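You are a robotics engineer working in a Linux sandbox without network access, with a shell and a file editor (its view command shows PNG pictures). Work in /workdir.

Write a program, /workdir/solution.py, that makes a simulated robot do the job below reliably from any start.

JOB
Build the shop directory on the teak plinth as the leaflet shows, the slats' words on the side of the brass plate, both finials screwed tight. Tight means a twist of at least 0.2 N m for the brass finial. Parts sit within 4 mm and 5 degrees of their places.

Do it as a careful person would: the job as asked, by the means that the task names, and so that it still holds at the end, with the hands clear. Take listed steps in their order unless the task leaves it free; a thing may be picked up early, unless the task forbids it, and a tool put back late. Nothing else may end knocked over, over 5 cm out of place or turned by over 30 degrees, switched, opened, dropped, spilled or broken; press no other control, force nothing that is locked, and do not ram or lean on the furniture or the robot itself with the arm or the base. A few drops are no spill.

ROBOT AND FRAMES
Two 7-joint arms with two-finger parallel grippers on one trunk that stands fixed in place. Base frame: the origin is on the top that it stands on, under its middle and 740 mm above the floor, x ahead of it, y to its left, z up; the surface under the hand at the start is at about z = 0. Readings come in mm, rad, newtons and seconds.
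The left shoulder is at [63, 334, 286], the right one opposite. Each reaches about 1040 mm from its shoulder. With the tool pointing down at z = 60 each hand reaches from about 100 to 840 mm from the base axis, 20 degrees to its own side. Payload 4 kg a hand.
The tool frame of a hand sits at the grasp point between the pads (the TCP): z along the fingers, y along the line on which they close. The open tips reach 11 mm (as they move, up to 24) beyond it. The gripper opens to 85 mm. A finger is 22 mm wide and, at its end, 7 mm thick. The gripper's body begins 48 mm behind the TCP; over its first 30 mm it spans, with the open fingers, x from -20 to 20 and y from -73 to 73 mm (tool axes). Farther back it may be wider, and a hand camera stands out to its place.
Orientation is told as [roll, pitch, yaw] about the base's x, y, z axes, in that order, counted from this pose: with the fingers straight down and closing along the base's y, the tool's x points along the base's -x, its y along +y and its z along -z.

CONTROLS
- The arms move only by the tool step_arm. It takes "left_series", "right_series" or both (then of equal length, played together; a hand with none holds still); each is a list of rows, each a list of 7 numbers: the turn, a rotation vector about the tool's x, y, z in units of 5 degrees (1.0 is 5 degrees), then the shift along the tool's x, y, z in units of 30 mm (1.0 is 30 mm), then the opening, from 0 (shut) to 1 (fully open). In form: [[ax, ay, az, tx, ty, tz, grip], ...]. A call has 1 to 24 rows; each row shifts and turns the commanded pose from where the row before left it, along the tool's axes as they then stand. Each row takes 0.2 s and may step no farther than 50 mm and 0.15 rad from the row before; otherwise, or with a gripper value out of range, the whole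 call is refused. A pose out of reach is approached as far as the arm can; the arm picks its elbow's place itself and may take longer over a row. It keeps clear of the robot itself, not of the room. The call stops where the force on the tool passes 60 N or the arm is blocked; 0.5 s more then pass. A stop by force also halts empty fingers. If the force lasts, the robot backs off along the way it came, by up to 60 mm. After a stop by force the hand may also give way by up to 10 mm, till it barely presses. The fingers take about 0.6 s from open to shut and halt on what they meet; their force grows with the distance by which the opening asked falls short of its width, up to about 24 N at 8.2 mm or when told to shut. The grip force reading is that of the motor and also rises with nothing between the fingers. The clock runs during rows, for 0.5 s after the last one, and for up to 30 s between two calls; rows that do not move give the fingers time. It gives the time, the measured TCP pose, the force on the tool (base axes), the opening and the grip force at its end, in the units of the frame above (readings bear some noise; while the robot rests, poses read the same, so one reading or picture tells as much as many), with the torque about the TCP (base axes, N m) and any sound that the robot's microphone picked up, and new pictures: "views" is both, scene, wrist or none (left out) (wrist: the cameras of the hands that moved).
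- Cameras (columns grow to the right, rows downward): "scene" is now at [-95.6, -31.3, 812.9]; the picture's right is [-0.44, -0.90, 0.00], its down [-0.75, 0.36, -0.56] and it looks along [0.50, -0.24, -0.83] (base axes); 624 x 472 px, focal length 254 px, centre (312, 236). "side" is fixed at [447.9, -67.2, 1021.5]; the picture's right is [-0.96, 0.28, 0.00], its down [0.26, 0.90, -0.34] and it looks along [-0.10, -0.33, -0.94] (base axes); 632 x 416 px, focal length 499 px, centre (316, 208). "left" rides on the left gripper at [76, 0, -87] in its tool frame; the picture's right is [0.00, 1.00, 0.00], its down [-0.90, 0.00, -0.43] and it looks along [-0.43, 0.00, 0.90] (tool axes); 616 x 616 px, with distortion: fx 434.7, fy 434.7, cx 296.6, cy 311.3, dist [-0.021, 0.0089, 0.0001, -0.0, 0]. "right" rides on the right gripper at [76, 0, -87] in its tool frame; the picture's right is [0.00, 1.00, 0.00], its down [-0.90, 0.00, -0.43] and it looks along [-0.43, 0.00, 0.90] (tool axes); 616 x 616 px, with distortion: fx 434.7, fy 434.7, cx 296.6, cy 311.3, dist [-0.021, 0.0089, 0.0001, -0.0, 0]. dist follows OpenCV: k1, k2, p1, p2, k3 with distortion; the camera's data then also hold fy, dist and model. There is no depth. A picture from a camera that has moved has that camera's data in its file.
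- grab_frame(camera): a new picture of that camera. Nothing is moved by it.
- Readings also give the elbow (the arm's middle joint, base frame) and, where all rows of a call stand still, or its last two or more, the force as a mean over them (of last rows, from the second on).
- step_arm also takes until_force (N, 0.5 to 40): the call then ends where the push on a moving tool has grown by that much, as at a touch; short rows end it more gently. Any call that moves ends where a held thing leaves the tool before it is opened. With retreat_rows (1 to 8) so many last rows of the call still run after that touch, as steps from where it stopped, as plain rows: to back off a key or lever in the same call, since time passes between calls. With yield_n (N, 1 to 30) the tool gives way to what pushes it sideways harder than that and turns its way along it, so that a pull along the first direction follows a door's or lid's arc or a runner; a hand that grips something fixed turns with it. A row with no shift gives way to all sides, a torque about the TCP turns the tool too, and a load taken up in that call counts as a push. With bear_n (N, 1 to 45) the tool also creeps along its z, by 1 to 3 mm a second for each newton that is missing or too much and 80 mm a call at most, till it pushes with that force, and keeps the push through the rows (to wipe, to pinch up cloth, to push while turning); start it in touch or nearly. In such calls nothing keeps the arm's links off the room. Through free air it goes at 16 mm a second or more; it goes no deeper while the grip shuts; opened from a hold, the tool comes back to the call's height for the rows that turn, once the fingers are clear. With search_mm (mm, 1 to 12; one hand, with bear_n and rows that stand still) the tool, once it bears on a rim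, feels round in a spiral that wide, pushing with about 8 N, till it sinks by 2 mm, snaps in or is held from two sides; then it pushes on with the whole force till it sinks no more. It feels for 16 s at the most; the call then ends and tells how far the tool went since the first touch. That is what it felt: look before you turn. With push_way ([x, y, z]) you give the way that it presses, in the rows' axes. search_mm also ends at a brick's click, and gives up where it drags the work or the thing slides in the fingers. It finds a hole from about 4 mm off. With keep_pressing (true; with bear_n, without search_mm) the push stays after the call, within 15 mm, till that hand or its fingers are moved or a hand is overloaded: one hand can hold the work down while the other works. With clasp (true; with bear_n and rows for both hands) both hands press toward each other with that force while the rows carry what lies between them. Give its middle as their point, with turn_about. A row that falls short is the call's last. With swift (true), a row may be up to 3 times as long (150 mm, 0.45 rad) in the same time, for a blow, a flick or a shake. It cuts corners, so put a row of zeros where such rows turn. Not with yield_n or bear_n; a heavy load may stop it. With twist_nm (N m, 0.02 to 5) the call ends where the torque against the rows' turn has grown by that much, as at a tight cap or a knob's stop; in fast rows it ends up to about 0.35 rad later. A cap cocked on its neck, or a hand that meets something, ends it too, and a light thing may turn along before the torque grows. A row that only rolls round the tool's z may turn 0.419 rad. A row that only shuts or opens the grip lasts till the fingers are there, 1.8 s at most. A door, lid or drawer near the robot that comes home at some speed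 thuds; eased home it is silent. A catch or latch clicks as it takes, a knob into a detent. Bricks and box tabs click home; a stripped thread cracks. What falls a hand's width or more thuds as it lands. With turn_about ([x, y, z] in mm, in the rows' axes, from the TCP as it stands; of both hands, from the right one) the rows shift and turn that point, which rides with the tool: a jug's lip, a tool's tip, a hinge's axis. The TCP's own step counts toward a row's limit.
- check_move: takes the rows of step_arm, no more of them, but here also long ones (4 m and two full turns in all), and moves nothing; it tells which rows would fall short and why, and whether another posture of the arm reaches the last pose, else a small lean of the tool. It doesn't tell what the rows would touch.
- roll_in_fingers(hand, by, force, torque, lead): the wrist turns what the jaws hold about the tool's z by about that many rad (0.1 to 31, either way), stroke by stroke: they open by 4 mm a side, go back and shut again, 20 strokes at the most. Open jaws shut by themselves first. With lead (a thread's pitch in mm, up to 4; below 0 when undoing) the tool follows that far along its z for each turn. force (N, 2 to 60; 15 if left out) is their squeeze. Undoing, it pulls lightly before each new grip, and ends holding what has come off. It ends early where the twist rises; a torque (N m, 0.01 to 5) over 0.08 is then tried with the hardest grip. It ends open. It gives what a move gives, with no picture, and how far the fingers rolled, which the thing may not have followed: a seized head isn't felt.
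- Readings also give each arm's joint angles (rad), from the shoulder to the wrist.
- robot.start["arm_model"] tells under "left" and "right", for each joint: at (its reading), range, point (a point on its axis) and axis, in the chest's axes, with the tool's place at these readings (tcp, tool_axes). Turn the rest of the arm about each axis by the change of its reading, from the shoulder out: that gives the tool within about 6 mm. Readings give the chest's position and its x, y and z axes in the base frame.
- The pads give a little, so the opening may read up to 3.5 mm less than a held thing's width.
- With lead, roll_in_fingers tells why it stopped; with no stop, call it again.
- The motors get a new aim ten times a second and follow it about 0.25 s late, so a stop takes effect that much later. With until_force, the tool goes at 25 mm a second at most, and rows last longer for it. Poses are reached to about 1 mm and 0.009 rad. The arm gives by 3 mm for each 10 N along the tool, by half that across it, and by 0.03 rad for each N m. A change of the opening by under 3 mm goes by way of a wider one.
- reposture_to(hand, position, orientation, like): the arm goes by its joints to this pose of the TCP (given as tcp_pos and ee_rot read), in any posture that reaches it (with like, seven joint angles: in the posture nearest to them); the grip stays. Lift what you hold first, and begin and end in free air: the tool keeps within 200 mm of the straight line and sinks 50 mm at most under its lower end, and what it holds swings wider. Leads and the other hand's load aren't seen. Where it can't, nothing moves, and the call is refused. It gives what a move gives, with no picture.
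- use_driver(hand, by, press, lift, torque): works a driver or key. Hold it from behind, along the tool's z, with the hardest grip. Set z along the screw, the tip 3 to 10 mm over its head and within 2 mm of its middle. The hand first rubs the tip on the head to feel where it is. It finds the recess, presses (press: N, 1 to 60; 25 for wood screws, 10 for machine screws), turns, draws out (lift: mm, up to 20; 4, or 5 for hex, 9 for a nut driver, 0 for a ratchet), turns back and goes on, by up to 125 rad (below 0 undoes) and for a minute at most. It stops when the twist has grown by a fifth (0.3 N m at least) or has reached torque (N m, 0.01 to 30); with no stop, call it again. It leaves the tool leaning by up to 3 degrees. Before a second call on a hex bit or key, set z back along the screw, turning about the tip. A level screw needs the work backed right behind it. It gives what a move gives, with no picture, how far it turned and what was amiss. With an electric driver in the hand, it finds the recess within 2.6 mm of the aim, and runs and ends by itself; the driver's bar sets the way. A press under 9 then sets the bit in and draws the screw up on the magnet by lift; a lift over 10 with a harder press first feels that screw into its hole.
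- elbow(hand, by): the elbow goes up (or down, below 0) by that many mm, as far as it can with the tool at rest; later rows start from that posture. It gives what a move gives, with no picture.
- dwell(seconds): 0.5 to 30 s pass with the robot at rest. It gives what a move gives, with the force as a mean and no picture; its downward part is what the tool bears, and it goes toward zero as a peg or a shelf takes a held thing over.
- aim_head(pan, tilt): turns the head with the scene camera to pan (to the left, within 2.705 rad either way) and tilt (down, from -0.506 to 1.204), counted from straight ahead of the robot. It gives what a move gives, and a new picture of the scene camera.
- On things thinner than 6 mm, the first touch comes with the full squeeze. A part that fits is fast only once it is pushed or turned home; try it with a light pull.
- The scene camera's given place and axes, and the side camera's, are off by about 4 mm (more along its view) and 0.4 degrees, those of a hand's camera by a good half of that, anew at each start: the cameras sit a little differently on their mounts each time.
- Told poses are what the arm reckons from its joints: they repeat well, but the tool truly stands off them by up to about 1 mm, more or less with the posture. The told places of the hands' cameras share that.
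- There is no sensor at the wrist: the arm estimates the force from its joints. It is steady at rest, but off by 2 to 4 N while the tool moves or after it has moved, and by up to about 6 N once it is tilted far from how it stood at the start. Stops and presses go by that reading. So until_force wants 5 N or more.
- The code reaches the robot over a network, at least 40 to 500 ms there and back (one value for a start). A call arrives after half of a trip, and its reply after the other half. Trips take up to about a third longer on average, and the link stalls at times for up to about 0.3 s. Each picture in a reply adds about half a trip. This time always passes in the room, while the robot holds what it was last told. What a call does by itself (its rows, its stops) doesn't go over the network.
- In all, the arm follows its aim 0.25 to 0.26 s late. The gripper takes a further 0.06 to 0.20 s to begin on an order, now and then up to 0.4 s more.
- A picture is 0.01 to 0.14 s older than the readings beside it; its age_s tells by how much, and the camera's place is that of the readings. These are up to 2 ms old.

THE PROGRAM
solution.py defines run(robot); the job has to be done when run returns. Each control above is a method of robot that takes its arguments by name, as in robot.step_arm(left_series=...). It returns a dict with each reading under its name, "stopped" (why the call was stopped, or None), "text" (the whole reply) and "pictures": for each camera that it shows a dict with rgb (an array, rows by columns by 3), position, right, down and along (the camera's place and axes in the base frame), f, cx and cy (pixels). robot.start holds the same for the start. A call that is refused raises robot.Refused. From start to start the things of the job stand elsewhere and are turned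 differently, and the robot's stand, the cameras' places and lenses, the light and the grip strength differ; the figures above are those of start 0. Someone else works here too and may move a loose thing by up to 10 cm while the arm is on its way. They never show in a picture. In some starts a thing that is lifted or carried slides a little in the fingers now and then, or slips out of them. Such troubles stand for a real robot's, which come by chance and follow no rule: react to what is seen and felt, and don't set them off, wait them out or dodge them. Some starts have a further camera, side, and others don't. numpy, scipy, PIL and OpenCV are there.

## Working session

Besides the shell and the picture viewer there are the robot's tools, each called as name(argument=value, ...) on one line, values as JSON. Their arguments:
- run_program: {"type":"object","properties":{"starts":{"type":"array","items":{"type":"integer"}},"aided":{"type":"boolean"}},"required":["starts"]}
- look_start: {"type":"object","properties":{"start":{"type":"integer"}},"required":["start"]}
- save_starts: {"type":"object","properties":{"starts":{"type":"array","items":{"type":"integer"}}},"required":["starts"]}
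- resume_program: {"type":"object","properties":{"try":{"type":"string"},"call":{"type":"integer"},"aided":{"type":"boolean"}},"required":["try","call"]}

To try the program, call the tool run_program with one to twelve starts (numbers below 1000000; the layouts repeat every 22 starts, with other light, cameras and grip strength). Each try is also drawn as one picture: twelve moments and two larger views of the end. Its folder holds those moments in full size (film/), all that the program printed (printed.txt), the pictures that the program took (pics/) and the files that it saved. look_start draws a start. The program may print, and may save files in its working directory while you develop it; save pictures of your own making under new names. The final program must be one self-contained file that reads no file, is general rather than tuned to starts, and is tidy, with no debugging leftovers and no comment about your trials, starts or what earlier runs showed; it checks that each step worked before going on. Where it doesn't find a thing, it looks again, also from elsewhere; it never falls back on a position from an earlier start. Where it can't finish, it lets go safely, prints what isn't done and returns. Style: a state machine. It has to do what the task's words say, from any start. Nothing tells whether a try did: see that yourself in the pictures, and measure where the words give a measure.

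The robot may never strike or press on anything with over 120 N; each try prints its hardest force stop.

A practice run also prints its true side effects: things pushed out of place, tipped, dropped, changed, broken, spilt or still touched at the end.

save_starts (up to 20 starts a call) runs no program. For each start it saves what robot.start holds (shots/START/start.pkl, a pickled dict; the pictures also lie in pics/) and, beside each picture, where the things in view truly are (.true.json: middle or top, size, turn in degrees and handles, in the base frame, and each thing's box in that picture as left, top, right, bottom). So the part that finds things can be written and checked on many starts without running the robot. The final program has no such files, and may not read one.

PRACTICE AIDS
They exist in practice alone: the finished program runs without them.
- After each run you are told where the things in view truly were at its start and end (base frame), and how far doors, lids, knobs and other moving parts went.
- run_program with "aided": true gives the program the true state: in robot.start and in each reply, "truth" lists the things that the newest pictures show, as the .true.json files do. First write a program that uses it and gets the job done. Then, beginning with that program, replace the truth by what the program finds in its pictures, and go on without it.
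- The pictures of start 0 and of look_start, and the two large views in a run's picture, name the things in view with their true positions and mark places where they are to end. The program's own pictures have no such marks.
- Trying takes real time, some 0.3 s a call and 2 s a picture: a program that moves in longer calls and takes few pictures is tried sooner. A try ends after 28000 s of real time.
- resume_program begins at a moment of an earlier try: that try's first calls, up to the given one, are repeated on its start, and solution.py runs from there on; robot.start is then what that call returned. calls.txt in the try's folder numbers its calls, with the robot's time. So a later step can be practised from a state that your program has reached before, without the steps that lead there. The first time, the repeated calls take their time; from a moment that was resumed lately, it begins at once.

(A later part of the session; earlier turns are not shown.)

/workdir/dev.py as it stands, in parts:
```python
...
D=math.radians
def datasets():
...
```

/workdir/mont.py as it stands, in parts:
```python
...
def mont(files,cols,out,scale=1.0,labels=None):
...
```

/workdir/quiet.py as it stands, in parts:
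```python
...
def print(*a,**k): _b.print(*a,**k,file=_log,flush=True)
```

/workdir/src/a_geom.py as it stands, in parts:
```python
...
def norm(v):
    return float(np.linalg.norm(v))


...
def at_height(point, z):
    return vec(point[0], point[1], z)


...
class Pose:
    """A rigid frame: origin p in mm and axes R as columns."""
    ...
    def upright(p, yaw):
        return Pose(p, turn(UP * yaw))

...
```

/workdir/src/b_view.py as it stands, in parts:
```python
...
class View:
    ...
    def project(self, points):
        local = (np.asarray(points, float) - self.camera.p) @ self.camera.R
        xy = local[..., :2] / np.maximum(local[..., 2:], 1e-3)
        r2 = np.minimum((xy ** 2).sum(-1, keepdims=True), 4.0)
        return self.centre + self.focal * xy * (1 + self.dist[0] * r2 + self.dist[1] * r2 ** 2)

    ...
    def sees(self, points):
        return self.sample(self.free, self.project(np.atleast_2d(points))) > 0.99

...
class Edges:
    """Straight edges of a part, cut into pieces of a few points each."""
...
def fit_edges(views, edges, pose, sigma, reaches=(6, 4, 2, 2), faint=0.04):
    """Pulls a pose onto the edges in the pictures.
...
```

```bash
cd /workdir && cat src/a_geom.py src/b_view.py src/c_hand.py
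```

```text
import itertools
import math

import cv2
import numpy as np
from scipy.spatial.transform import Rotation

# ---------------------------------------------------------------- geometry

UP = np.array([0.0, 0.0, 1.0])
TOOL_DOWN = np.diag([-1.0, 1.0, -1.0])


def vec(*values):
    return np.array(values, float)


def norm(v):
    return float(np.linalg.norm(v))


def unit(v):
    return np.asarray(v, float) / norm(v)


def wrap(angle, period=2 * math.pi):
    return (angle + period / 2) % period - period / 2


def heading(v):
    return math.atan2(v[1], v[0])


def direction(yaw):
    return vec(math.cos(yaw), math.sin(yaw), 0)


def at_height(point, z):
    return vec(point[0], point[1], z)


def turn(rotvec):
    return Rotation.from_rotvec(np.asarray(rotvec, float)).as_matrix()


def rotvec_of(matrix):
    return Rotation.from_matrix(matrix).as_rotvec()


class Pose:
    """A rigid frame: origin p in mm and axes R as columns."""

    def __init__(self, p=(0, 0, 0), R=None):
        self.p = np.array(p, float)
        self.R = np.eye(3) if R is None else np.array(R, float)

    @staticmethod
    def upright(p, yaw):
        return Pose(p, turn(UP * yaw))

    def __matmul__(self, other):
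        if isinstance(other, Pose):
            return Pose(self.p + self.R @ other.p, self.R @ other.R)
        return np.asarray(other, float) @ self.R.T + self.p

    def inverse(self):
        return Pose(-self.R.T @ self.p, self.R.T)

    def shifted(self, by):
        return Pose(self.p + by, self.R)

    def nudged(self, step):
        """Moved by a shift (mm) and a rotation vector, both along its own axes."""
        return self @ Pose(step[:3], turn(step[3:]))

    def turned(self, rotvec, about):
        """Turned by a rotation vector about a point, both in the parent frame."""
        R = turn(rotvec)
        return Pose(about + R @ (self.p - about), R @ self.R)

    @property
    def yaw(self):
        return heading(self.R[:, 0])

    @property
    def lean(self):
        return math.acos(min(1.0, abs(self.R[2, 2])))


def tool_down(p, side, lean=0.0):
    """A tool pose with the fingers down and the camera toward the heading side.

    A positive lean swings the wrist away from the camera, which then looks more steeply down.
    """
    return Pose(p, turn(UP * (side + math.pi)) @ TOOL_DOWN @ turn([0, lean, 0]))


# ---------------------------------------------------------------- pictures

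CAMERA_TILT = math.asin(0.4304)
CAMERA_MOUNT = Pose([76, 0, -87], np.array([
    [0, 1, 0],
    [-math.cos(CAMERA_TILT), 0, -math.sin(CAMERA_TILT)],
    [-math.sin(CAMERA_TILT), 0, math.cos(CAMERA_TILT)]]).T)


class View:
    """A picture with its camera. A hand camera's view also knows the tool's pose."""

    def __init__(self, picture, mount=None, opening=None):
        self.rgb = np.asarray(picture["rgb"], np.float32)[..., :3]
        axes = np.array([picture["right"], picture["down"], picture["along"]], float).T
        self.camera = Pose(picture["position"], turn(rotvec_of(axes)))
        self.focal = vec(picture["f"], picture.get("fy", picture["f"]))
        self.centre = vec(picture["cx"], picture["cy"])
        self.dist = np.array(picture.get("dist", np.zeros(5)), float)
        self.tone = cv2.GaussianBlur(np.log(self.rgb + 20), (0, 0), 0.6)
        self.free = np.ones(self.rgb.shape[:2], np.float32)
        if mount is not None:
            self.tool = self.camera @ CAMERA_MOUNT.inverse()
            self.camera = self.tool @ mount
            if opening is not None:
                for corners in finger_hulls(opening):
                    self.hide(self.tool @ corners)

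    def project(self, points):
        local = (np.asarray(points, float) - self.camera.p) @ self.camera.R
        xy = local[..., :2] / np.maximum(local[..., 2:], 1e-3)
        r2 = np.minimum((xy ** 2).sum(-1, keepdims=True), 4.0)
        return self.centre + self.focal * xy * (1 + self.dist[0] * r2 + self.dist[1] * r2 ** 2)

    def ray(self, pixel):
        bent = (np.asarray(pixel, float) - self.centre) / self.focal
        xy = bent
        for _ in range(3):
            r2 = xy @ xy
            xy = bent / (1 + self.dist[0] * r2 + self.dist[1] * r2 ** 2)
        return unit(self.camera.R @ [xy[0], xy[1], 1])

    def on_level(self, pixel, z):
        ray = self.ray(pixel)
        return self.camera.p + ray * (z - self.camera.p[2]) / ray[2]

    def hide(self, corners):
        """Leaves out of all measurements what a convex body covers."""
        pixels = np.clip(self.project(corners), -5000, 5000).astype(np.int32)
        cv2.fillConvexPoly(self.free, cv2.convexHull(pixels), 0.0)

    def sample(self, image, pixels):
        pixels = np.clip(pixels, -5000, 5000).astype(np.float32)
        grid = pixels.reshape(-1, pixels.shape[-2], 2)
        values = cv2.remap(image, grid[..., 0], grid[..., 1], cv2.INTER_LINEAR)
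        return values.reshape(pixels.shape[:-1] + image.shape[2:])

    def sees(self, points):
        return self.sample(self.free, self.project(np.atleast_2d(points))) > 0.99

    def colours(self, points):
        """The colours at those of the points that are in sight."""
        return self.sample(self.rgb, self.project(points))[self.sees(points)]


class Edges:
    """Straight edges of a part, cut into pieces of a few points each."""

    POINTS = 6

    def __init__(self, segments, piece=8.0):
        """Each segment is (start, end), followed by the normals of the faces that may show it."""
        points, along, faces = [], [], []
        for start, end, *normals in segments:
            start, end = np.array(start, float), np.array(end, float)
            count = max(1, round(norm(end - start) / piece))
            share = (np.arange(count * self.POINTS) + 0.5) / (count * self.POINTS)
            points.append((start + share[:, None] * (end - start)).reshape(count, self.POINTS, 3))
            along += [unit(end - start)] * count
            faces += [[normals[0], normals[-1]] if normals else np.zeros((2, 3))] * count
        self.points = np.concatenate(points)
        self.along = np.array(along)
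        self.faces = np.array(faces, float)

    def facing(self, eye):
        sight = eye - self.points.mean(1)
        sight /= np.linalg.norm(sight, axis=1, keepdims=True)
        return (np.einsum("nkj,nj->nk", self.faces, sight).max(1) > 0.03) | ~self.faces.any((1, 2))


def edge_profiles(view, edges, pose, reach):
    """For each piece in sight: its index, its normal in the picture and the contrast along that."""
    points = pose @ edges.points
    pixels = view.project(points)
    along = view.project(points.mean(1) + 0.1 * edges.along @ pose.R.T) - view.project(points.mean(1))
    normal = along[:, ::-1] * [1, -1] / (np.linalg.norm(along, axis=1, keepdims=True) + 1e-9)
    shown = (view.sample(view.free, pixels).min(1) > 0.99) & edges.facing(pose.inverse() @ view.camera.p)
    index = np.flatnonzero(shown)
    offsets = np.arange(-2 * round(reach) - 4, 2 * round(reach) + 5) / 2
    if not len(index):
        return index, normal[index], offsets[2:-2], np.zeros((0, len(offsets) - 4))
    probes = pixels[index, :, None] + normal[index, None, None] * offsets[:, None]
    profile = view.sample(view.tone, probes).mean(1)
    usable = view.sample(view.free, probes).min(1) > 0.99
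    contrast = np.linalg.norm(profile[:, 4:] - profile[:, :-4], axis=2) * (usable[:, 4:] & usable[:, :-4])
    return index, normal[index], offsets[2:-2], contrast


def edge_score(view, edges, pose, reach=1, full=0.25):
    """How well a picture bears out the edges at a pose, from 0 to 1."""
    index, _, _, contrast = edge_profiles(view, edges, pose, reach)
    if len(index) < 4:
        return 0.0
    return float(np.tanh(contrast.max(1) / full).mean())


def fit_edges(views, edges, pose, sigma, reaches=(6, 4, 2, 2), faint=0.04):
    """Pulls a pose onto the edges in the pictures.

    sigma tells how far each of the six freedoms (along the part's axes) may go; 0 locks it.
    Returns the pose and the share of the pieces in sight that lie on an edge.
    """
    sigma = np.array(sigma, float)
    loose = np.flatnonzero(sigma)
    basis = np.eye(6)[:, loose] * sigma[loose]
    state = np.zeros(len(loose))
    middles = edges.points.mean(1)
    share = 0.0
    for reach in reaches:
        current = pose.nudged(basis @ state)
        slopes, gaps, weights = [], [], []
        for view in views:
            index, normal, offsets, contrast = edge_profiles(view, edges, current, reach)
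            if not len(index):
                continue
            inner = contrast[:, 1:-1]
            peaks = (inner >= contrast[:, :-2]) & (inner >= contrast[:, 2:])
            appeal = np.sqrt(inner) * peaks * np.exp(-0.5 * (offsets[1:-1] / reach) ** 2)
            best = appeal.argmax(1) + 1
            before, top, after = (contrast[np.arange(len(index)), best + k] for k in (-1, 0, 1))
            found = (appeal.max(1) > 0) & (top > faint)
            gaps.append(offsets[best] + 0.25 * (after - before) / (2 * top - before - after + 1e-6) * found)
            weights.append(found * np.tanh(top / (4 * faint)))
            here = view.project(current @ middles[index])
            slopes.append(np.stack([
                ((view.project(pose.nudged(basis @ (state + 0.01 * e)) @ middles[index]) - here)
                 * normal).sum(1) / 0.01 for e in np.eye(len(loose))], 1))
        if not gaps:
            return pose, 0.0
        slopes, gaps, weights = np.concatenate(slopes), np.concatenate(gaps), np.concatenate(weights)
        step = np.zeros(len(loose))
        for scale in np.geomspace(reach, max(0.5, reach / 6), 8):
            trust = weights / (1 + ((gaps - slopes @ step) / scale) ** 2) ** 2 / 0.5 ** 2
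            step = np.linalg.solve(slopes.T @ (slopes * trust[:, None]) + np.eye(len(loose)),
                                   slopes.T @ (trust * gaps) - state)
        state += step
        share = float(((np.abs(gaps - slopes @ step) < 1.0) & (weights > 0)).mean())
    return pose.nudged(basis @ state), share


# ---------------------------------------------------------------- the gripper as its camera sees it

FULL_OPENING = 85.2


def box(xs, ys, zs):
    return np.array(list(itertools.product(xs, ys, zs)), float)


def tip_reach(opening):
    """How far the fingertips stand beyond the TCP."""
    return float(np.interp(opening, [0, 22, 45, 65, FULL_OPENING], [24, 23.8, 21.8, 17.8, 10.6]))


def finger_hulls(opening):
    """Convex bodies, in the tool frame, that cover the gripper with a small margin."""
    tip, gap = tip_reach(opening), opening / 2
    hulls = [box([-22, 22], [-40, 40], [-48, -80])]
    for side in (-1, 1):
        hulls.append(box([-12, 12], [side * (gap - 0.8), side * (gap + 8)], [tip + 0.5, tip - 40]))
        hulls.append(box([-9, 9], [side * (gap + 6), side * (gap + 15)], [tip - 4, tip - 45]))
        hulls.append(np.vstack([box([-20, 20], [side * (gap + 1), side * (gap + 30)], [tip - 38]),
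                                box([-20, 20], [side * 3, side * 75], [-75])]))
    return hulls


def pad_edges():
    """The edges of the fully open pads, in the tool frame."""
    segments = []
    for side in (-1, 1):
        face, rubber, back = (side * (FULL_OPENING / 2 + depth) for depth in (0, 1.37, 6.48))
        segments += [((7, face, 10.64), (-7, face, 10.64)),
                     ((-11, face, 4), (-11, face, -19)),
                     ((11, back, 3), (11, back, -25)),
                     ((11, rubber, 6), (11, rubber, -25)),
                     ((8.43, rubber, 10.64), (8.43, back - side * 0.5, 10.64)),
                     ((11, rubber + side * 0.6, -26.9), (11, back - side * 0.5, -26.9))]
    return Edges(segments, 4)


def find_mount(picture):
    """The camera's true place on its hand, from a picture of the open pads, or None."""
    view, pads = View(picture, CAMERA_MOUNT), pad_edges()
    shifts = itertools.product(np.arange(-7.5, 8, 1.5), np.arange(-6, 6.5, 1.0), np.arange(-10, 11, 2.0))
    guesses = sorted((view.tool.nudged(vec(*shift, 0, 0, 0)) for shift in shifts),
                     key=lambda tool: -edge_score(view, pads, tool, 1.5))
    fits = [fit_edges([view], pads, tool, [3, 3, 3, 0.004, 0.004, 0.004], (5, 3, 2, 2, 2))
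            for tool in guesses[:8]]
    tool, share = max(fits, key=lambda fit: fit[1])
    return tool.inverse() @ view.camera if share > 0.85 else None
```

```bash
cd /workdir && cat src/f_arm.py dev.py mont.py quiet.py ex.py
```

```text
# ---------------------------------------------------------------- arms

TOOL_LENGTH = 309.5
SAFE_HEIGHT = 310.0


class Trouble(Exception):
    """A step did not go as it should."""


class Arm:
    def __init__(self, robot, side):
        self.robot, self.side = robot, side
        self.shoulder = np.array(robot.start["arm_model"][side]["point"][1]) + robot.start["chest position"]
        self.mount = None
        self.grip = 1.0
        self.read(robot.start)

    def read(self, reply):
        value = lambda name: np.array(reply[f"{self.side}_{name}"], float)
        self.pose = Pose(value("tcp_pos"), Rotation.from_euler("xyz", value("ee_rot")).as_matrix() @ TOOL_DOWN)
        self.force, self.torque = value("contact_force"), value("wrist_torque")
        self.opening, self.joints, self.elbow = float(value("grip_width")), value("joint angles"), value("elbow")
        return reply

    def wrist(self, pose):
        return pose.p - TOOL_LENGTH * pose.R[:, 2]

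    def bearing(self, pose):
        return heading(self.wrist(pose) - self.shoulder)

    def roll(self, pose):
        """The wrist's roll at a pose: 0 with the camera turned away from the shoulder."""
        return wrap(heading(pose.R[:, 1]) + math.pi / 2 - self.bearing(pose))

    def path(self, start, goal, swing):
        """Poses from start to goal as a function of the share of the way.

        With swing the hand goes round the shoulder and turns the way that its last joint allows.
        """
        if not swing:
            spin = rotvec_of(goal.R @ start.R.T)
            return lambda t: Pose(start.p + t * (goal.p - start.p), turn(t * spin) @ start.R)
        roll = self.roll(start)
        if start is self.pose:
            joint = self.joints[6] * (1 if self.side == "right" else -1)
            roll = joint + wrap(roll - joint)
        yaw = wrap(self.bearing(goal) - self.bearing(start)) + self.roll(goal) - roll
        rest = rotvec_of(turn(-UP * yaw) @ goal.R @ start.R.T)
        first, last = start.p - self.shoulder, goal.p - self.shoulder
        sweep = wrap(heading(last) - heading(first))

        def pose_at(t):
            radius = (1 - t) * norm(first[:2]) + t * norm(last[:2])
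            p = self.shoulder + radius * direction(heading(first) + t * sweep)
            return Pose(at_height(p, (1 - t) * start.p[2] + t * goal.p[2]),
                        turn(UP * yaw * t) @ turn(t * rest) @ start.R)
        return pose_at

    def waypoints(self, start, goal, stride, swing=False, twist=0.12):
        """The poses of the rows for a move that eases in and out."""
        pose_at = self.path(start, goal, swing)
        probes = [pose_at(t) for t in np.linspace(0, 1, 13)]
        rows = 12 * max(max(norm(b.p - a.p) / stride, norm(rotvec_of(a.R.T @ b.R)) / twist)
                        for a, b in zip(probes, probes[1:]))
        count = max(1, math.ceil(rows))
        speeds = np.ones(count) if count < 3 else vec(0.33, 0.67, *np.ones(count - 2), 0.67, 0.33)
        return [pose_at(t) for t in np.cumsum(speeds) / speeds.sum()]

    def rows(self, poses):
        steps = [a.inverse() @ b for a, b in zip([self.pose] + poses, poses)]
        return [[*map(float, rotvec_of(step.R) / math.radians(5)), *map(float, step.p / 30), self.grip]
                for step in steps]

    def play(self, rows, **options):
        """Plays rows and returns why they were stopped, or None."""
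        for first in range(0, len(rows), 24):
            reply = self.robot.step_arm(**{f"{self.side}_series": rows[first:first + 24]}, **options)
            if self.read(reply)["stopped"]:
                return reply["stopped"]
        return None

    def still(self, count):
        return [[0.0] * 6 + [self.grip]] * count

    def objection(self, *goals):
        """Why the arm could not swing to the first goal and go straight through the others, or None."""
        pose_at = self.path(self.pose, goals[0], True)
        poses = [pose_at(t) for t in (0.25, 0.5, 0.75)] + list(goals)
        text = self.robot.check_move(**{f"{self.side}_series": self.rows(poses)})["text"]
        return text if "would fall short" in text else None

    def move(self, goal, stride=40.0, swing=False, settle=0, **options):
        return self.play(self.rows(self.waypoints(self.pose, goal, stride, swing)) + self.still(settle), **options)

    def set_opening(self, width):
        self.grip = float(np.clip(width / FULL_OPENING, 0, 1))
        self.play(self.still(1))

    def picture(self):
        return self.robot.grab_frame(camera=self.side)["pictures"][self.side]

    def look(self):
        return View(self.picture(), self.mount, self.opening)

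import glob,pickle,re
for f in sorted(glob.glob('src/[a-e]*.py')): exec(open(f).read())
from mont import mont
D=math.radians
def datasets():
    import os
    for f in sorted(glob.glob('runs/00[78]_*/data.pkl'),key=lambda f:int(re.findall(r'start(\d+)',f)[0])):
        d=pickle.load(open(f,'rb'));d['n']=int(re.findall(r'start(\d+)',f)[0])
        c=f[:-4]+'_mount.pk'
        if not os.path.exists(c):
            m={'right':find_mount(d['plinth'][0]),'left':find_mount(d['rack'][0])}
            pickle.dump({k:(v.p,v.R) for k,v in m.items()},open(c,'wb'))
        d['mount']={k:Pose(*v) for k,v in pickle.load(open(c,'rb')).items()}
        d['view']=lambda k,d=d:View(d[k][0],d['mount']['left' if k=='rack' else 'right'],d[k][1])
        d['get']=lambda n,d=d:[t for t in d['truth'] if t['name']==n]
        yield d
def draw(view,items,scale=1):
    im=np.ascontiguousarray(view.rgb[...,::-1]).astype(np.uint8)
    if scale!=1: im=cv2.resize(im,None,fx=scale,fy=scale,interpolation=cv2.INTER_CUBIC)
    for E,P in items:
        for uv in view.project(P@E.points[E.facing(P.inverse()@view.camera.p)][:,::2].reshape(-1,3)):
            x,y=np.round((uv+.5)*scale-.5).astype(int)
            if 0<=x<im.shape[1] and 0<=y<im.shape[0]: im[y,x]=(0,255,0)
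    return im
import sys,cv2,numpy as np
def mont(files,cols,out,scale=1.0,labels=None):
    ims=[cv2.imread(f) if isinstance(f,str) else f for f in files]
    h=max(i.shape[0] for i in ims);w=max(i.shape[1] for i in ims)
    rows=(len(ims)+cols-1)//cols
    M=np.zeros((rows*h,cols*w,3),np.uint8)
    for k,i in enumerate(ims):
        i=i.copy()
        if labels: cv2.putText(i,str(labels[k]),(3,18),0,0.6,(0,255,0),2)
        M[k//cols*h:k//cols*h+i.shape[0],k%cols*w:k%cols*w+i.shape[1]]=i
    if scale!=1: M=cv2.resize(M,None,fx=scale,fy=scale,interpolation=cv2.INTER_AREA if scale<1 else cv2.INTER_CUBIC)
    cv2.imwrite(out,M)
if __name__=='__main__':
    mont(sys.argv[4:],int(sys.argv[2]),sys.argv[1],float(sys.argv[3]),[f.split('/')[-1][:-4] for f in sys.argv[4:]])
import builtins as _b
_log=open('log.txt','w')
def print(*a,**k): _b.print(*a,**k,file=_log,flush=True)
import pickle,time
D=math.radians
def run(robot):
    T={}
    def note(r):
        for t in r.get('truth',[]): T[(t['name'],tuple(np.round(np.array(t['centre'])/3)))]=t
    note(robot.start)
    L,R=Arm(robot,'left'),Arm(robot,'right')
    data={'start':robot.start['pictures']}
    def snap(a,name):
        r=robot.grab_frame(camera=a.side);note(r);data[name]=(r['pictures'][a.side],a.opening)
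    def go(a,g,**k):
        s=a.move(g,swing=True,settle=1,**k)
        e=norm(a.pose.p-g.p)
        if s or e>2.5: print('   short',a.side,g.p.round(),round(e,1),s,a.joints)
    R.move(R.pose.shifted(UP*(400-R.pose.p[2])))
    for az in (-100,-55,-10):
        go(R,tool_down(at_height(R.shoulder+400*direction(D(az)),400),D(az),D(30)));snap(R,'sur%d'%az)
    print('q',R.joints)
    get=lambda n:[t for t in T.values() if t['name']==n]
    P=lambda t,z:at_height(t['centre'],z)
    pl=get('teak plinth')[0];y=D(pl['yaw']);u=direction(y)
    def short(t): return 'ok' if t is None else t[t.find('short:')+7:][:150]
    for t in get('grooved post'):
        for k in range(4):
            g=tool_down(P(t,182),D(t['yaw']+90*k))
            if abs(R.roll(g))<2.2: print('post',t['centre'],round(norm(R.wrist(g.shifted(UP*35))-R.shoulder)),'roll',round(R.roll(g),2),short(R.objection(g.shifted(UP*60),g,g.shifted(UP*35))))
    for s in(-1,1):
        for k in range(4):
            g=tool_down(P(pl,182)+s*80.5*u,y+D(90*k))
            o=R.objection(g.shifted(UP*130),g.shifted(UP*40),g)
            if o: print('socket',s,'roll',round(R.roll(g),2),short(o))
    g=tool_down(P(pl,111)+36*u,y);print('slat in',round(R.roll(g),2),short(R.objection(g.shifted(UP*200),g.shifted(UP*100),g)))
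    for t in get('top rail')+get('brass finial'):
        g=tool_down(P(t,26),D(t['yaw']));o=R.objection(g.shifted(UP*300),g.shifted(UP*100),g)
        if o: print(t['name'],t['centre'],round(R.roll(g),2),short(o))
    go(R,tool_down(P(pl,250)+30*u,y));snap(R,'plinth')
    go(R,tool_down(P(pl,250)+30*u,y-D(90)));snap(R,'plinth-90')
    go(R,tool_down(P(pl,250)+30*u,y+D(90)));snap(R,'plinth90')
    go(R,tool_down(P(pl,330)+30*u,y))
    ps=get('grooved post');c=np.mean([P(t,0) for t in ps],0);az=heading(c-R.shoulder)
    go(R,tool_down(at_height(c,310)-direction(az)*30,az,D(25)));snap(R,'posts')
    t=get('top rail')[0];go(R,tool_down(P(t,320),D(t['yaw'])))
    sl=get('name slat');c=np.mean([P(t,0) for t in sl],0);y=D(sl[0]['yaw'])
    side=min((y+D(90),y-D(90)),key=lambda s:abs(L.roll(tool_down(c,s))))
    L.move(L.pose.shifted(UP*(330-L.pose.p[2])))
    go(L,tool_down(at_height(c,260),side));snap(L,'rack');print('left',L.joints,L.elbow)
    for t in sorted(sl,key=lambda t:t['centre']):
        out=[]
        for s in (y,y+math.pi):
            for off in (0,):
                g=tool_down(P(t,44),s);o=L.objection(g.shifted(UP*216),g.shifted(UP*100),g)
                out.append('%.1f %s'%(L.roll(g),short(o)[:90]))
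        print('slat',t['centre'][:2],out)
    data['truth']=list(T.values())
    pickle.dump(data,open('data.pkl','wb'))
```

```bash
cd /workdir && cat > t2.py <<'E'
from dev import *
for d in datasets():
    if d['n'] in (0,):
        for t in d['truth']: print({k:v for k,v in t.items() if k!='box'})
        ims=[d[k][0]['rgb'][...,::-1].copy() for k in ('sur-100','sur-55','sur-10','plinth','posts','rack')]
        mont(ims,3,'tmp/m.png',1.0)
E
python t2.py
```

```text
{'name': 'teak plinth', 'centre': [333.0, -377.0, 20.0], 'size': [250.0, 111.0, 39.0], 'yaw': -39.0, 'tilt': 0, 'foot_top_z': [0.0, 39.0]}
{'name': 'top rail', 'centre': [400.0, -630.0, 7.0], 'size': [200.0, 28.0, 14.0], 'yaw': -25.0, 'tilt': 0, 'foot_top_z': [0.0, 14.0]}
{'name': 'grooved post', 'centre': [605.0, -411.0, 112.0], 'size': [22.0, 22.0, 211.0], 'yaw': -43.0, 'tilt': 0, 'foot_top_z': [6.0, 217.0]}
{'name': 'grooved post', 'centre': [664.0, -465.0, 112.0], 'size': [22.0, 22.0, 211.0], 'yaw': -43.0, 'tilt': 0, 'foot_top_z': [6.0, 217.0]}
{'name': 'name slat', 'centre': [112.0, -148.0, 21.0], 'size': [150.0, 6.0, 26.0], 'yaw': -43.0, 'tilt': 0, 'foot_top_z': [8.0, 34.0]}
{'name': 'name slat', 'centre': [55.0, -210.0, 21.0], 'size': [150.0, 6.0, 26.0], 'yaw': -43.0, 'tilt': 0, 'foot_top_z': [8.0, 34.0]}
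{'name': 'name slat', 'centre': [198.0, -56.0, 21.0], 'size': [150.0, 6.0, 26.0], 'yaw': -43.0, 'tilt': 0, 'foot_top_z': [8.0, 34.0]}
{'name': 'name slat', 'centre': [141.0, -117.0, 21.0], 'size': [150.0, 6.0, 26.0], 'yaw': -43.0, 'tilt': 0, 'foot_top_z': [8.0, 34.0]}
{'name': 'name slat', 'centre': [83.0, -179.0, 21.0], 'size': [150.0, 6.0, 26.0], 'yaw': -43.0, 'tilt': 0, 'foot_top_z': [8.0, 34.0]}
{'name': 'name slat', 'centre': [169.0, -87.0, 21.0], 'size': [150.0, 6.0, 26.0], 'yaw': -43.0, 'tilt': 0, 'foot_top_z': [8.0, 34.0]}
{'name': 'brass finial', 'centre': [483.0, -588.0, 12.0], 'size': [27.0, 27.0, 24.0], 'yaw': -13.0, 'tilt': 0, 'foot_top_z': [0.0, 24.0]}
{'name': 'brass finial', 'centre': [639.0, -593.0, 12.0], 'size': [27.0, 27.0, 24.0], 'yaw': -47.0, 'tilt': 0, 'foot_top_z': [0.0, 24.0]}
{'name': 'directory leaflet', 'centre': [648.0, -187.0, 133.0], 'size': [420.0, 193.0, 265.0], 'yaw': -43.0, 'tilt': 0, 'foot_top_z': [0.0, 265.0]}
{'name': 'post holder', 'centre': [634.0, -438.0, 16.0], 'size': [150.0, 70.0, 32.0], 'yaw': -43.0, 'tilt': 0, 'foot_top_z': [0.0, 32.0]}
{'name': 'slat holder', 'centre': [126.0, -133.0, 9.0], 'size': [110.0, 250.0, 17.0], 'yaw': -43.0, 'tilt': 0, 'foot_top_z': [0.0, 17.0]}
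{'name': 'touch-up tin', 'centre': [-124.0, 117.0, 8.0], 'size': [46.0, 46.0, 16.0], 'yaw': -45.0, 'tilt': 0, 'foot_top_z': [0.0, 16.0]}
{'name': 'fixings packet', 'centre': [-202.0, 39.0, 8.0], 'size': [65.0, 40.0, 16.0], 'yaw': -37.0, 'tilt': 0, 'foot_top_z': [0.0, 16.0]}
```

View /workdir/tmp/m.png

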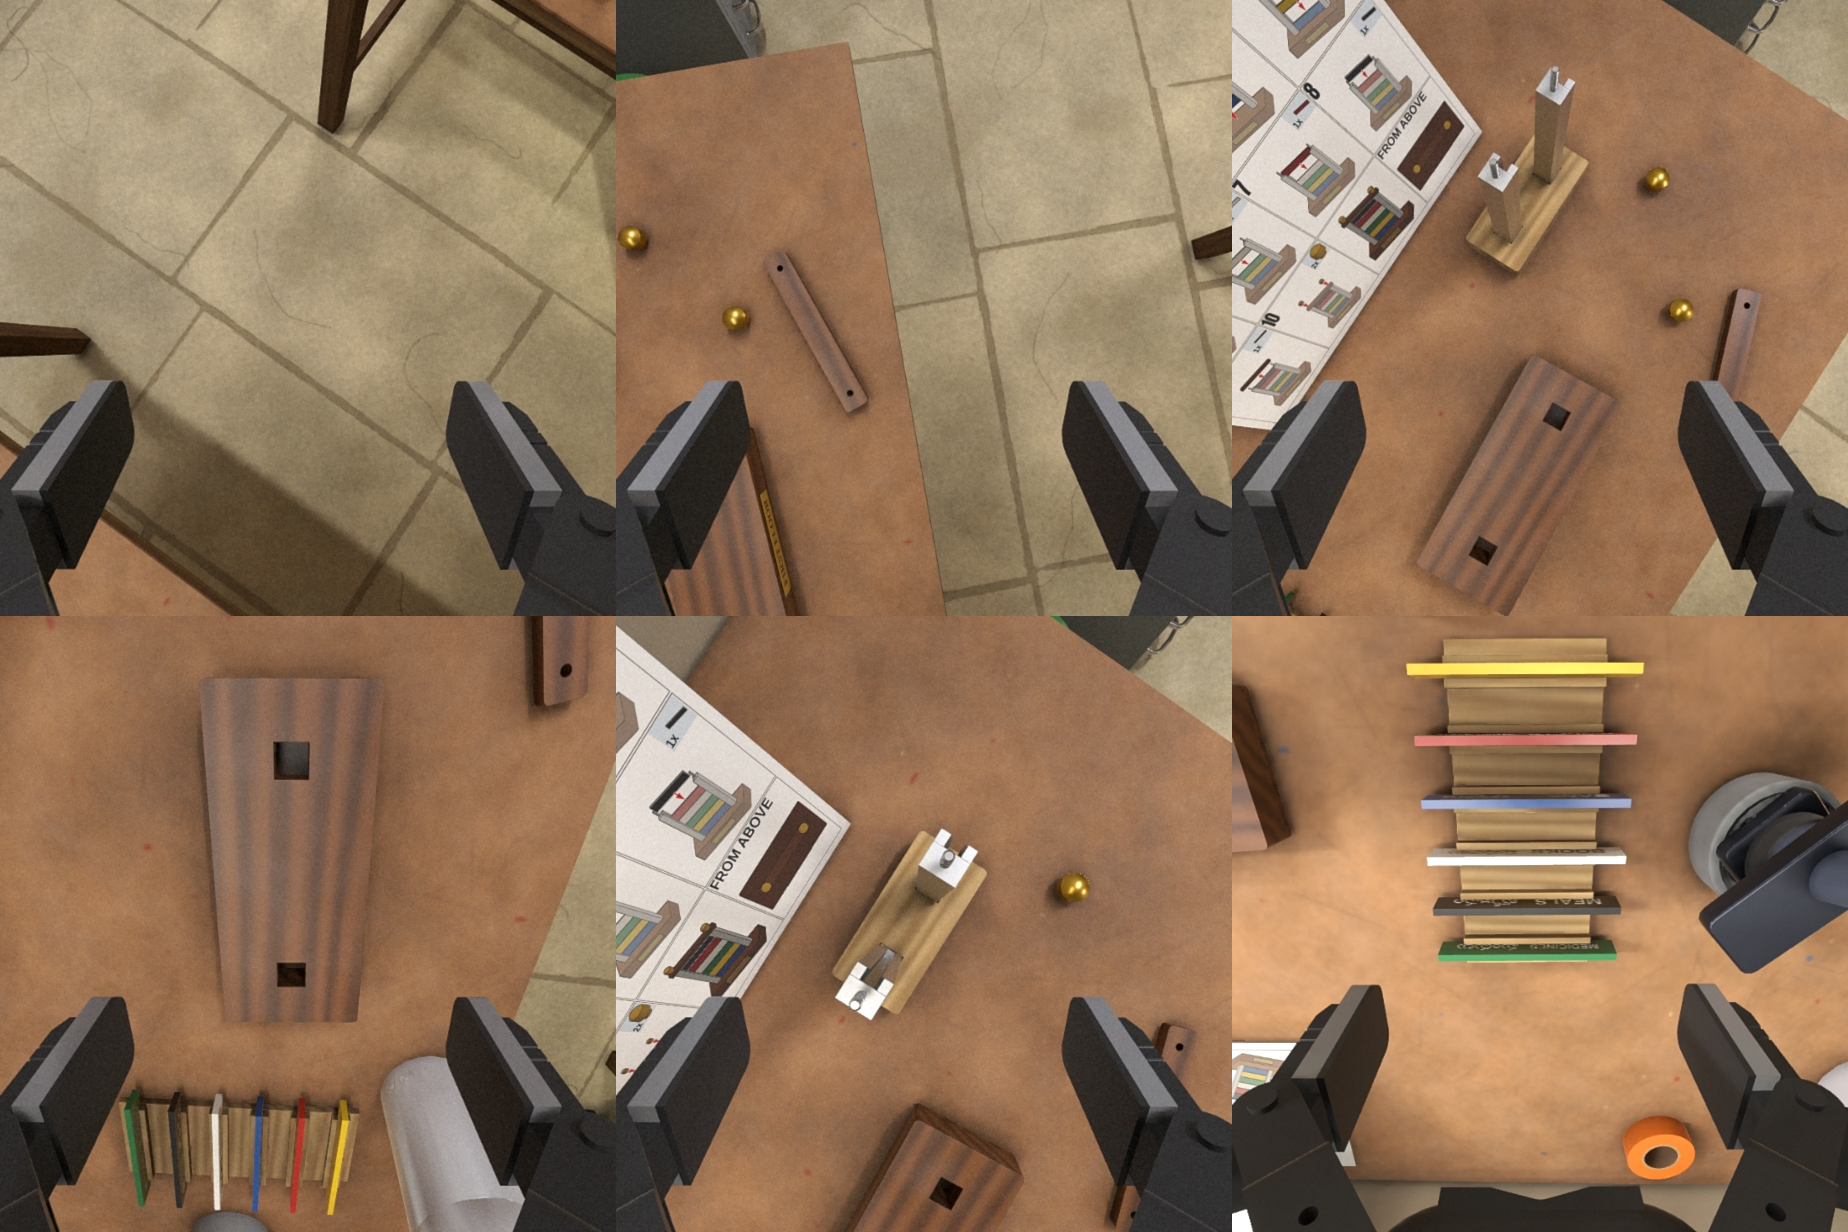

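View /workdir/start0/pics/000_scene.png

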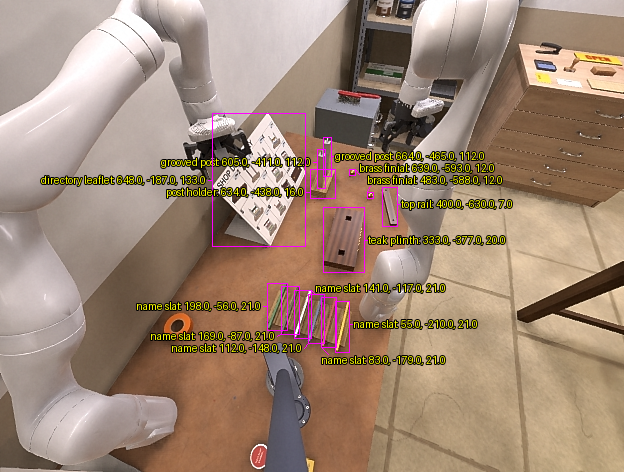

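```bash
cd /workdir && cat > t3.py <<'E'
from dev import *
def rectify(v,P,half,res):
    xs=np.arange(-half[0],half[0],res);ys=np.arange(half[1],-half[1],-res)
    G=np.stack([*np.meshgrid(xs,ys),np.zeros((len(ys),len(xs)))],-1)
    uv=v.project(P@G).astype(np.float32)
    return cv2.remap(v.rgb,uv[...,0],uv[...,1],cv2.INTER_CUBIC).clip(0,255).astype(np.uint8)[...,::-1].copy()
if __name__=='__main__':
  ims=[]
  sq=Edges([((-11,-11,0),(-11,11,0)),((-11,11,0),(11,11,0)),((-11,-11,0),(11,-11,0)),((11,-11,0),(11,-6,0)),((11,11,0),(11,6,0))],4)
  for d in datasets():
    v=d['view']('posts')
    for t in d['get']('grooved post')[:2]:
        P=Pose.upright(at_height(t['centre'],197),D(t['yaw']))
        Q,s=fit_edges([v,d['view']('sur-10'),d['view']('sur-55')],sq,P,[2,2,3,0,0,.03],(6,4,2,2))
        print(d['n'],(Q.p-P.p).round(1),round(s,2))
        ims.append(rectify(v,Q,(15,15),0.1))
  mont(ims,6,'tmp/m.png')
E
python t3.py
```

```text
0 [-0.4  0.2 -3.5] 1.0
0 [-0.7 -0.  -3.1] 0.97
1 [ 0.2 -0.4 -2.5] 1.0
1 [-0.2  0.4 -2.3] 1.0
2 [ 0.5 -0.  -3.7] 1.0
2 [-0.2  0.2 -3.4] 1.0
3 [-0.2  0.2 -3.4] 1.0
3 [-0.5  0.1 -3.1] 1.0
5 [-0.5  0.7 -3.8] 0.97
5 [-1.2 -0.3 -4.1] 1.0
7 [-0.4  0.1 -3.3] 1.0
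7 [-0.1 -0.5 -3. ] 1.0
9 [-1.5  0.1 -4.1] 1.0
9 [-1.5 -0.4 -4.4] 0.97
11 [ 0.8  0.4 -3. ] 0.97
11 [ 0.3 -0.2 -2.6] 1.0
12 [-0.4 -0.1 -3.6] 1.0
12 [-0.8  0.3 -3.8] 1.0
14 [-0.4  0.6 -3.6] 0.95
14 [-0.3  0.1 -3.8] 1.0
17 [ 0.3  0.4 -3.6] 0.95
17 [-0.7  0.2 -3.8] 0.97
19 [-0.5  0.5 -3. ] 1.0
19 [ 0.2  0.9 -2.9] 1.0
```

View /workdir/tmp/m.png

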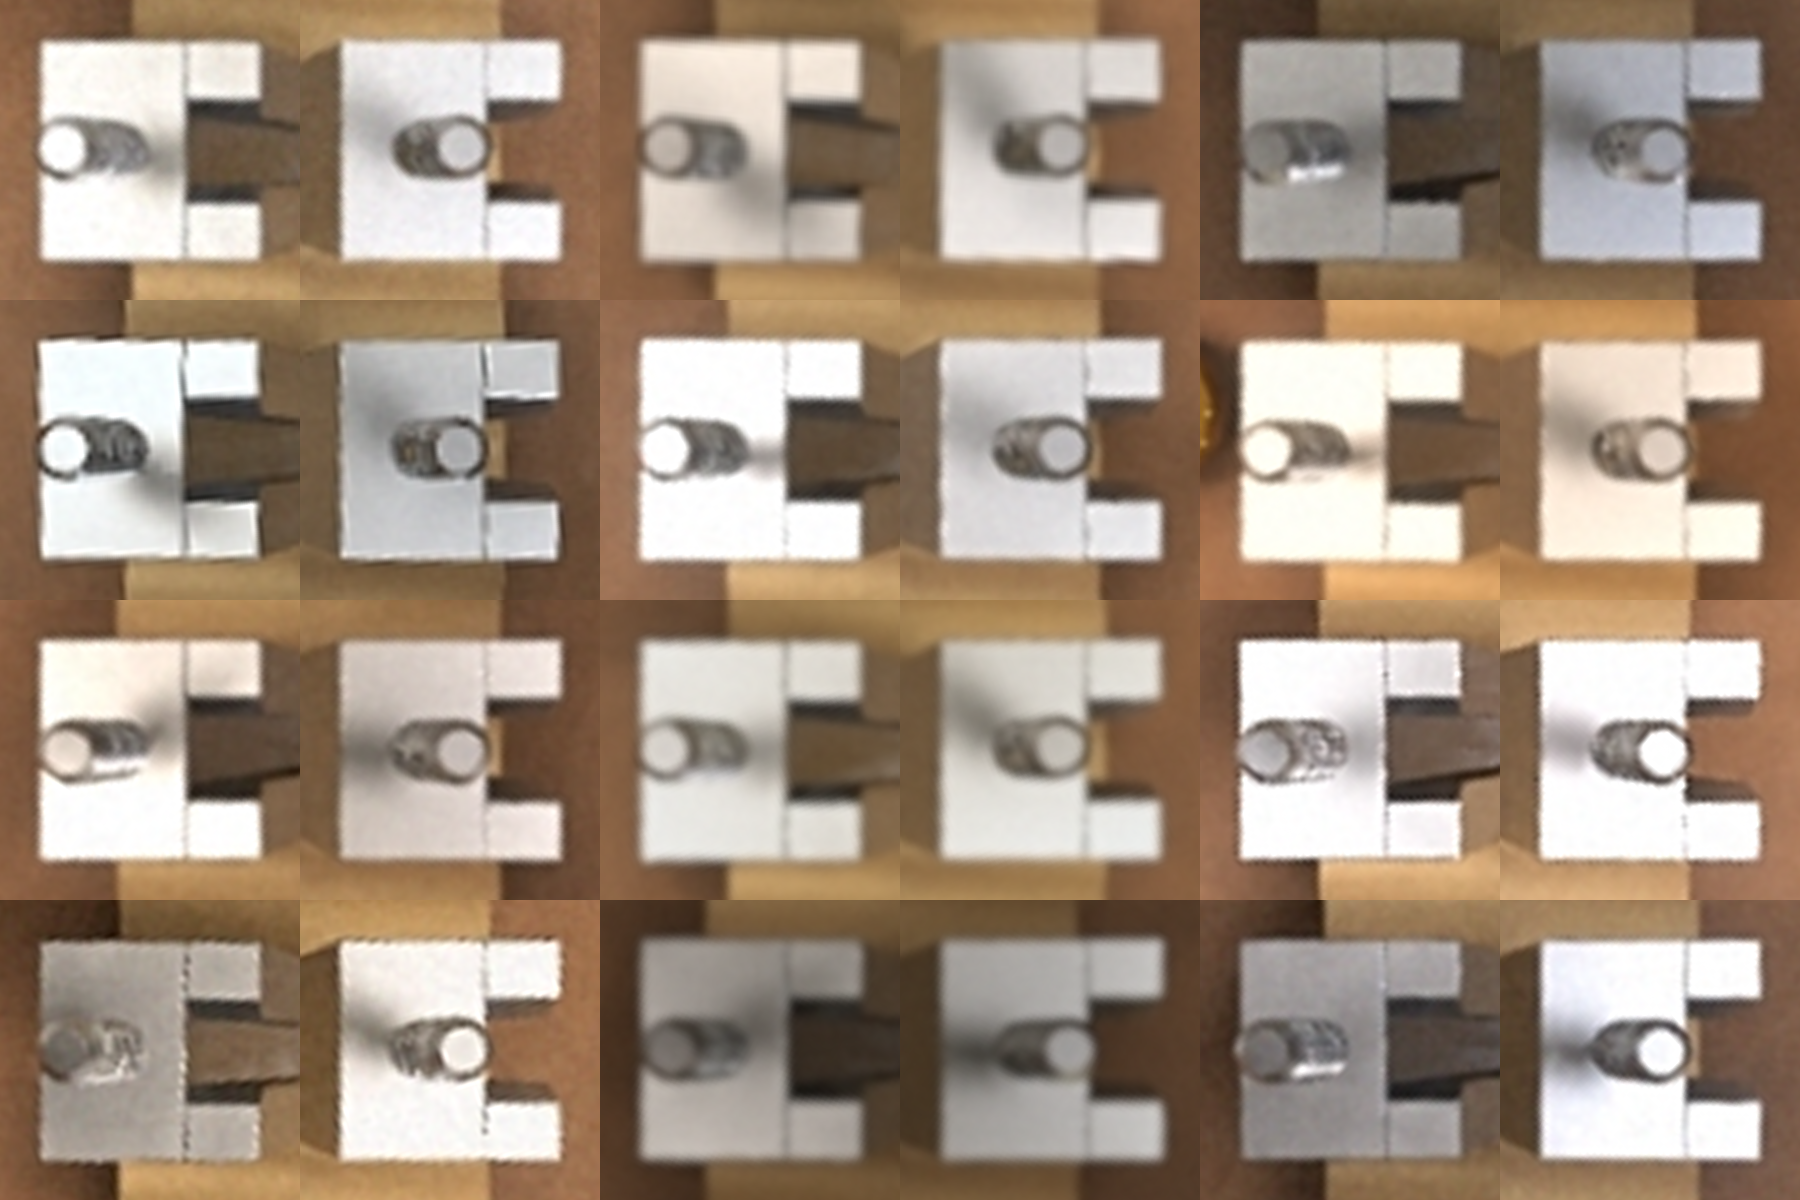

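```bash
cd /workdir
cat > t4.py <<'E'
from t3 import *
ims=[]
sq=Edges([((-94,s*14,0),(94,s*14,0)) for s in(-1,1)]+[((s*100,-8,0),(s*100,8,0)) for s in(-1,1)],6)
for d in datasets():
    vs=[d['view'](k) for k in ('sur-100','sur-55','sur-10','plinth','plinth-90','plinth90','posts')]
    t=d['get']('top rail')[0]
    P=Pose.upright(at_height(t['centre'],14),D(t['yaw']))
    Q,s=fit_edges(vs,sq,P,[2,2,1,0,0,.03],(3,2,2))
    print(d['n'],(Q.p-P.p).round(1),round(s,2))
    vs=[v for v in vs if v.sees(Q@np.array([[-100,0,0],[100,0,0]])).all()]
    v=min(vs,key=lambda v:norm(v.camera.p-Q.p))
    im=rectify(v,Q,(110,20),0.25);ims.append(im)
    g=im.mean(2);c=[]
    for sx in(-82,82):
        x0=int((sx+110-8)*4);w=g[80-32:80+32,x0:x0+64];m=w<(w.min()+np.median(w))/2
        yy,xx=np.nonzero(m);c.append(((xx.mean()+x0)/4-110,(m.sum()/np.pi)**.5/2))
    print(np.round(c,2).ravel(),round(c[1][0]-c[0][0],2))
mont(ims,2,'tmp/m.png')
E
python t4.py; ls runs/004*; ls runs/004*/pics | head -30
```

```text
0 [0.8 0.1 0.1] 0.98
[-81.72   6.83  82.43   6.95] 164.15
1 [ 0.3 -0.7 -0.5] 0.84
[-81.46   6.39  82.53   6.  ] 163.99
2 [ 0.3 -0.2  0.1] 0.95
[-81.95   6.64  82.28   6.51] 164.23
3 [ 0.5 -0.1  0.9] 0.96
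[-81.78   7.27  81.95   7.07] 163.73
5 [-0.6  0.8  1. ] 0.91
[-81.74   6.73  81.92   6.52] 163.66
7 [ 0.7 -0.6 -0.3] 0.96
[-81.97   6.75  82.1    6.43] 164.07
9 [-1.5  0.2  0.8] 0.95
[-81.68   6.93  82.11   6.9 ] 163.79
11 [ 0.6  3.4 -0.8] 0.63
[-81.98   6.33  81.44   6.34] 163.42
12 [-0.8  0.6 -0.5] 0.95
[-84.81   3.41  81.71   7.26] 166.52
14 [ 0.8 -0.   1. ] 0.95
calls.txt
film
film.png
finial.pkl
pics
plate.pkl
plinth_top.pkl
post_side.pkl
post_top.pkl
printed.txt
rail.pkl
slats_back.pkl
slats_front.pkl
slats_top.pkl
solution.py
000_left.json
000_left.png
000_right.json
000_right.png
000_scene.json
000_scene.png
000_side.json
000_side.png
002_right.json
002_right.png
005_right.json
005_right.png
009_right.json
009_right.png
012_right.json
012_right.png
014_right.json
014_right.png
017_right.json
017_right.png
023_left.json
023_left.png
026_left.json
026_left.png
029_left.json
029_left.pngTraceback (most recent call last):
  File "/workdir/t4.py", line 11, in <module>
    v=min(vs,key=lambda v:norm(v.camera.p-Q.p))
ValueError: min() iterable argument is empty
```

View /workdir/tmp/m.png

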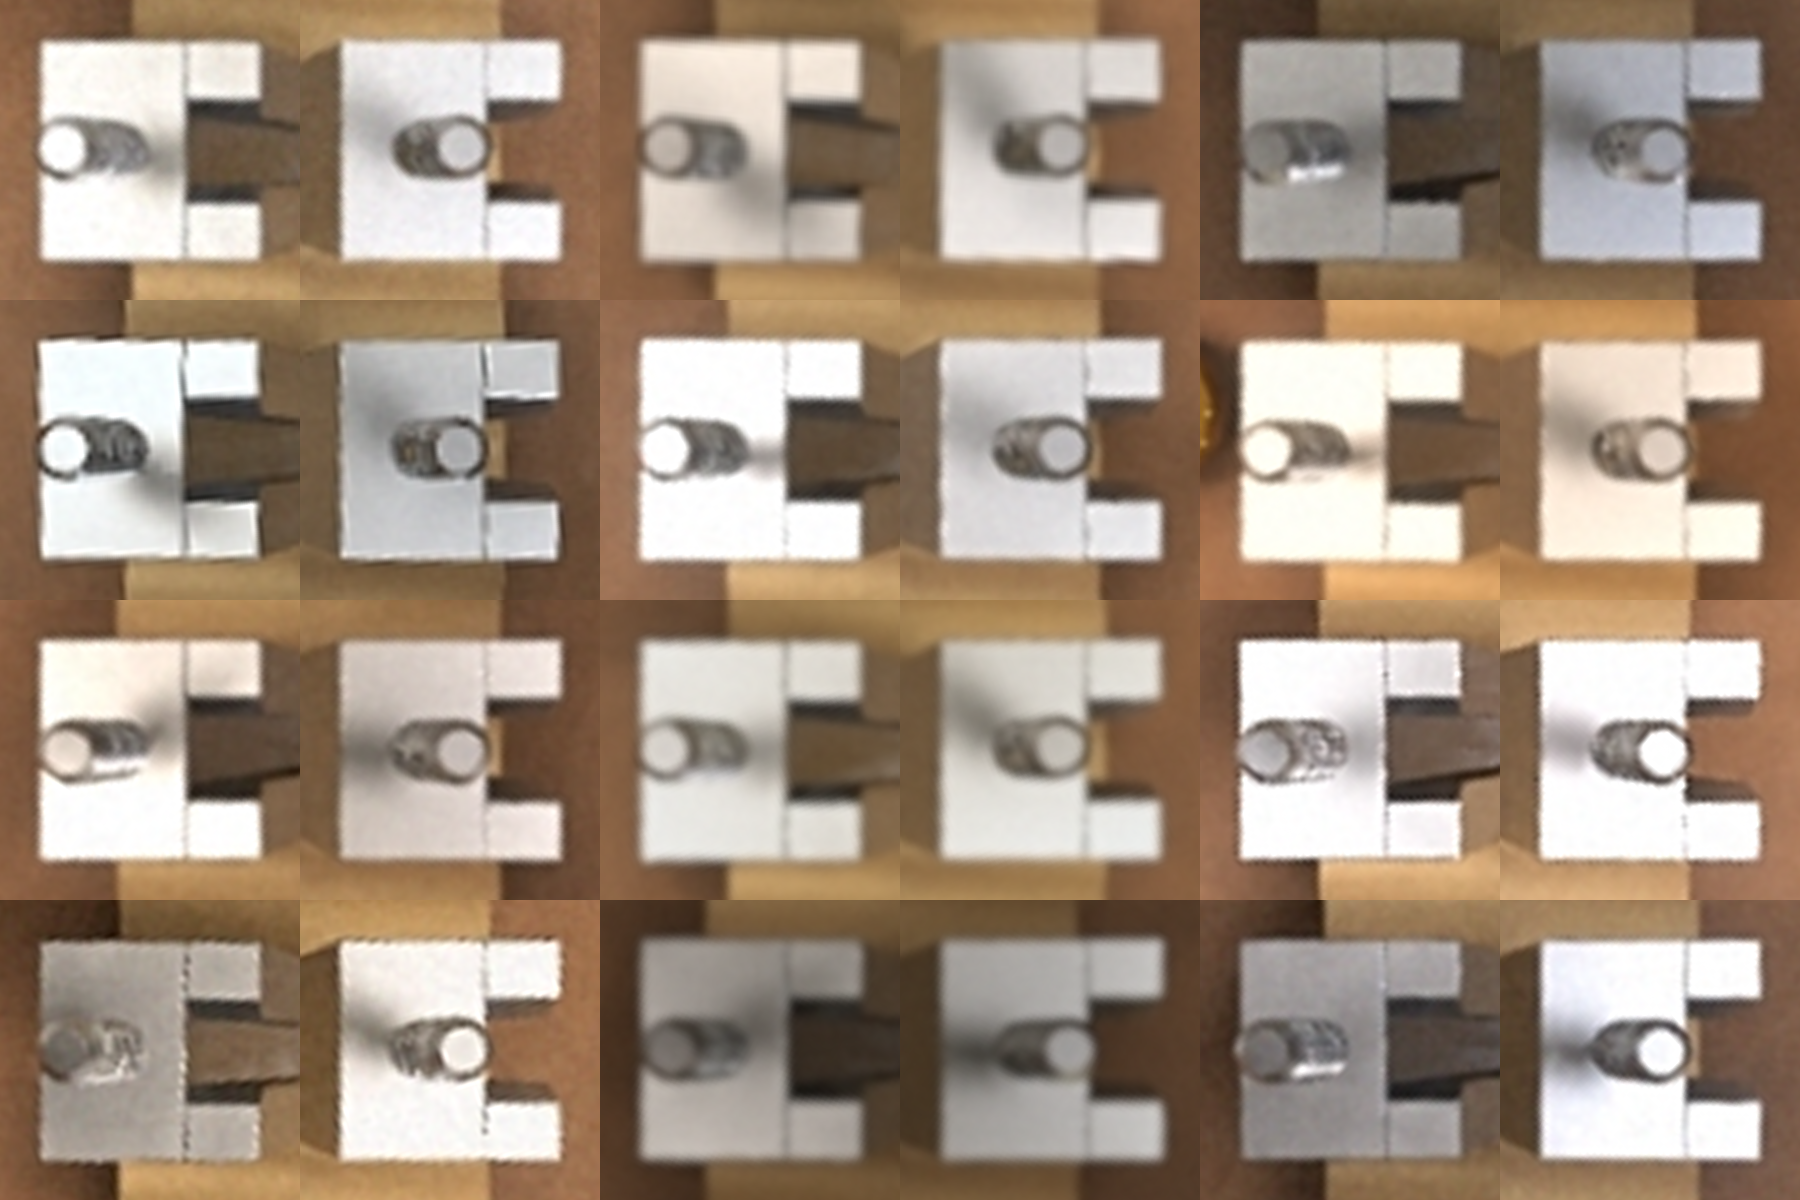

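```bash
cd /workdir && P=runs/004*/pics; python mont.py tmp/m.png 3 1.0 $P/009_right.png $P/012_right.png $P/014_right.png $P/017_right.png $P/023_left.png $P/026_left.png
```

```text
(no output)
```

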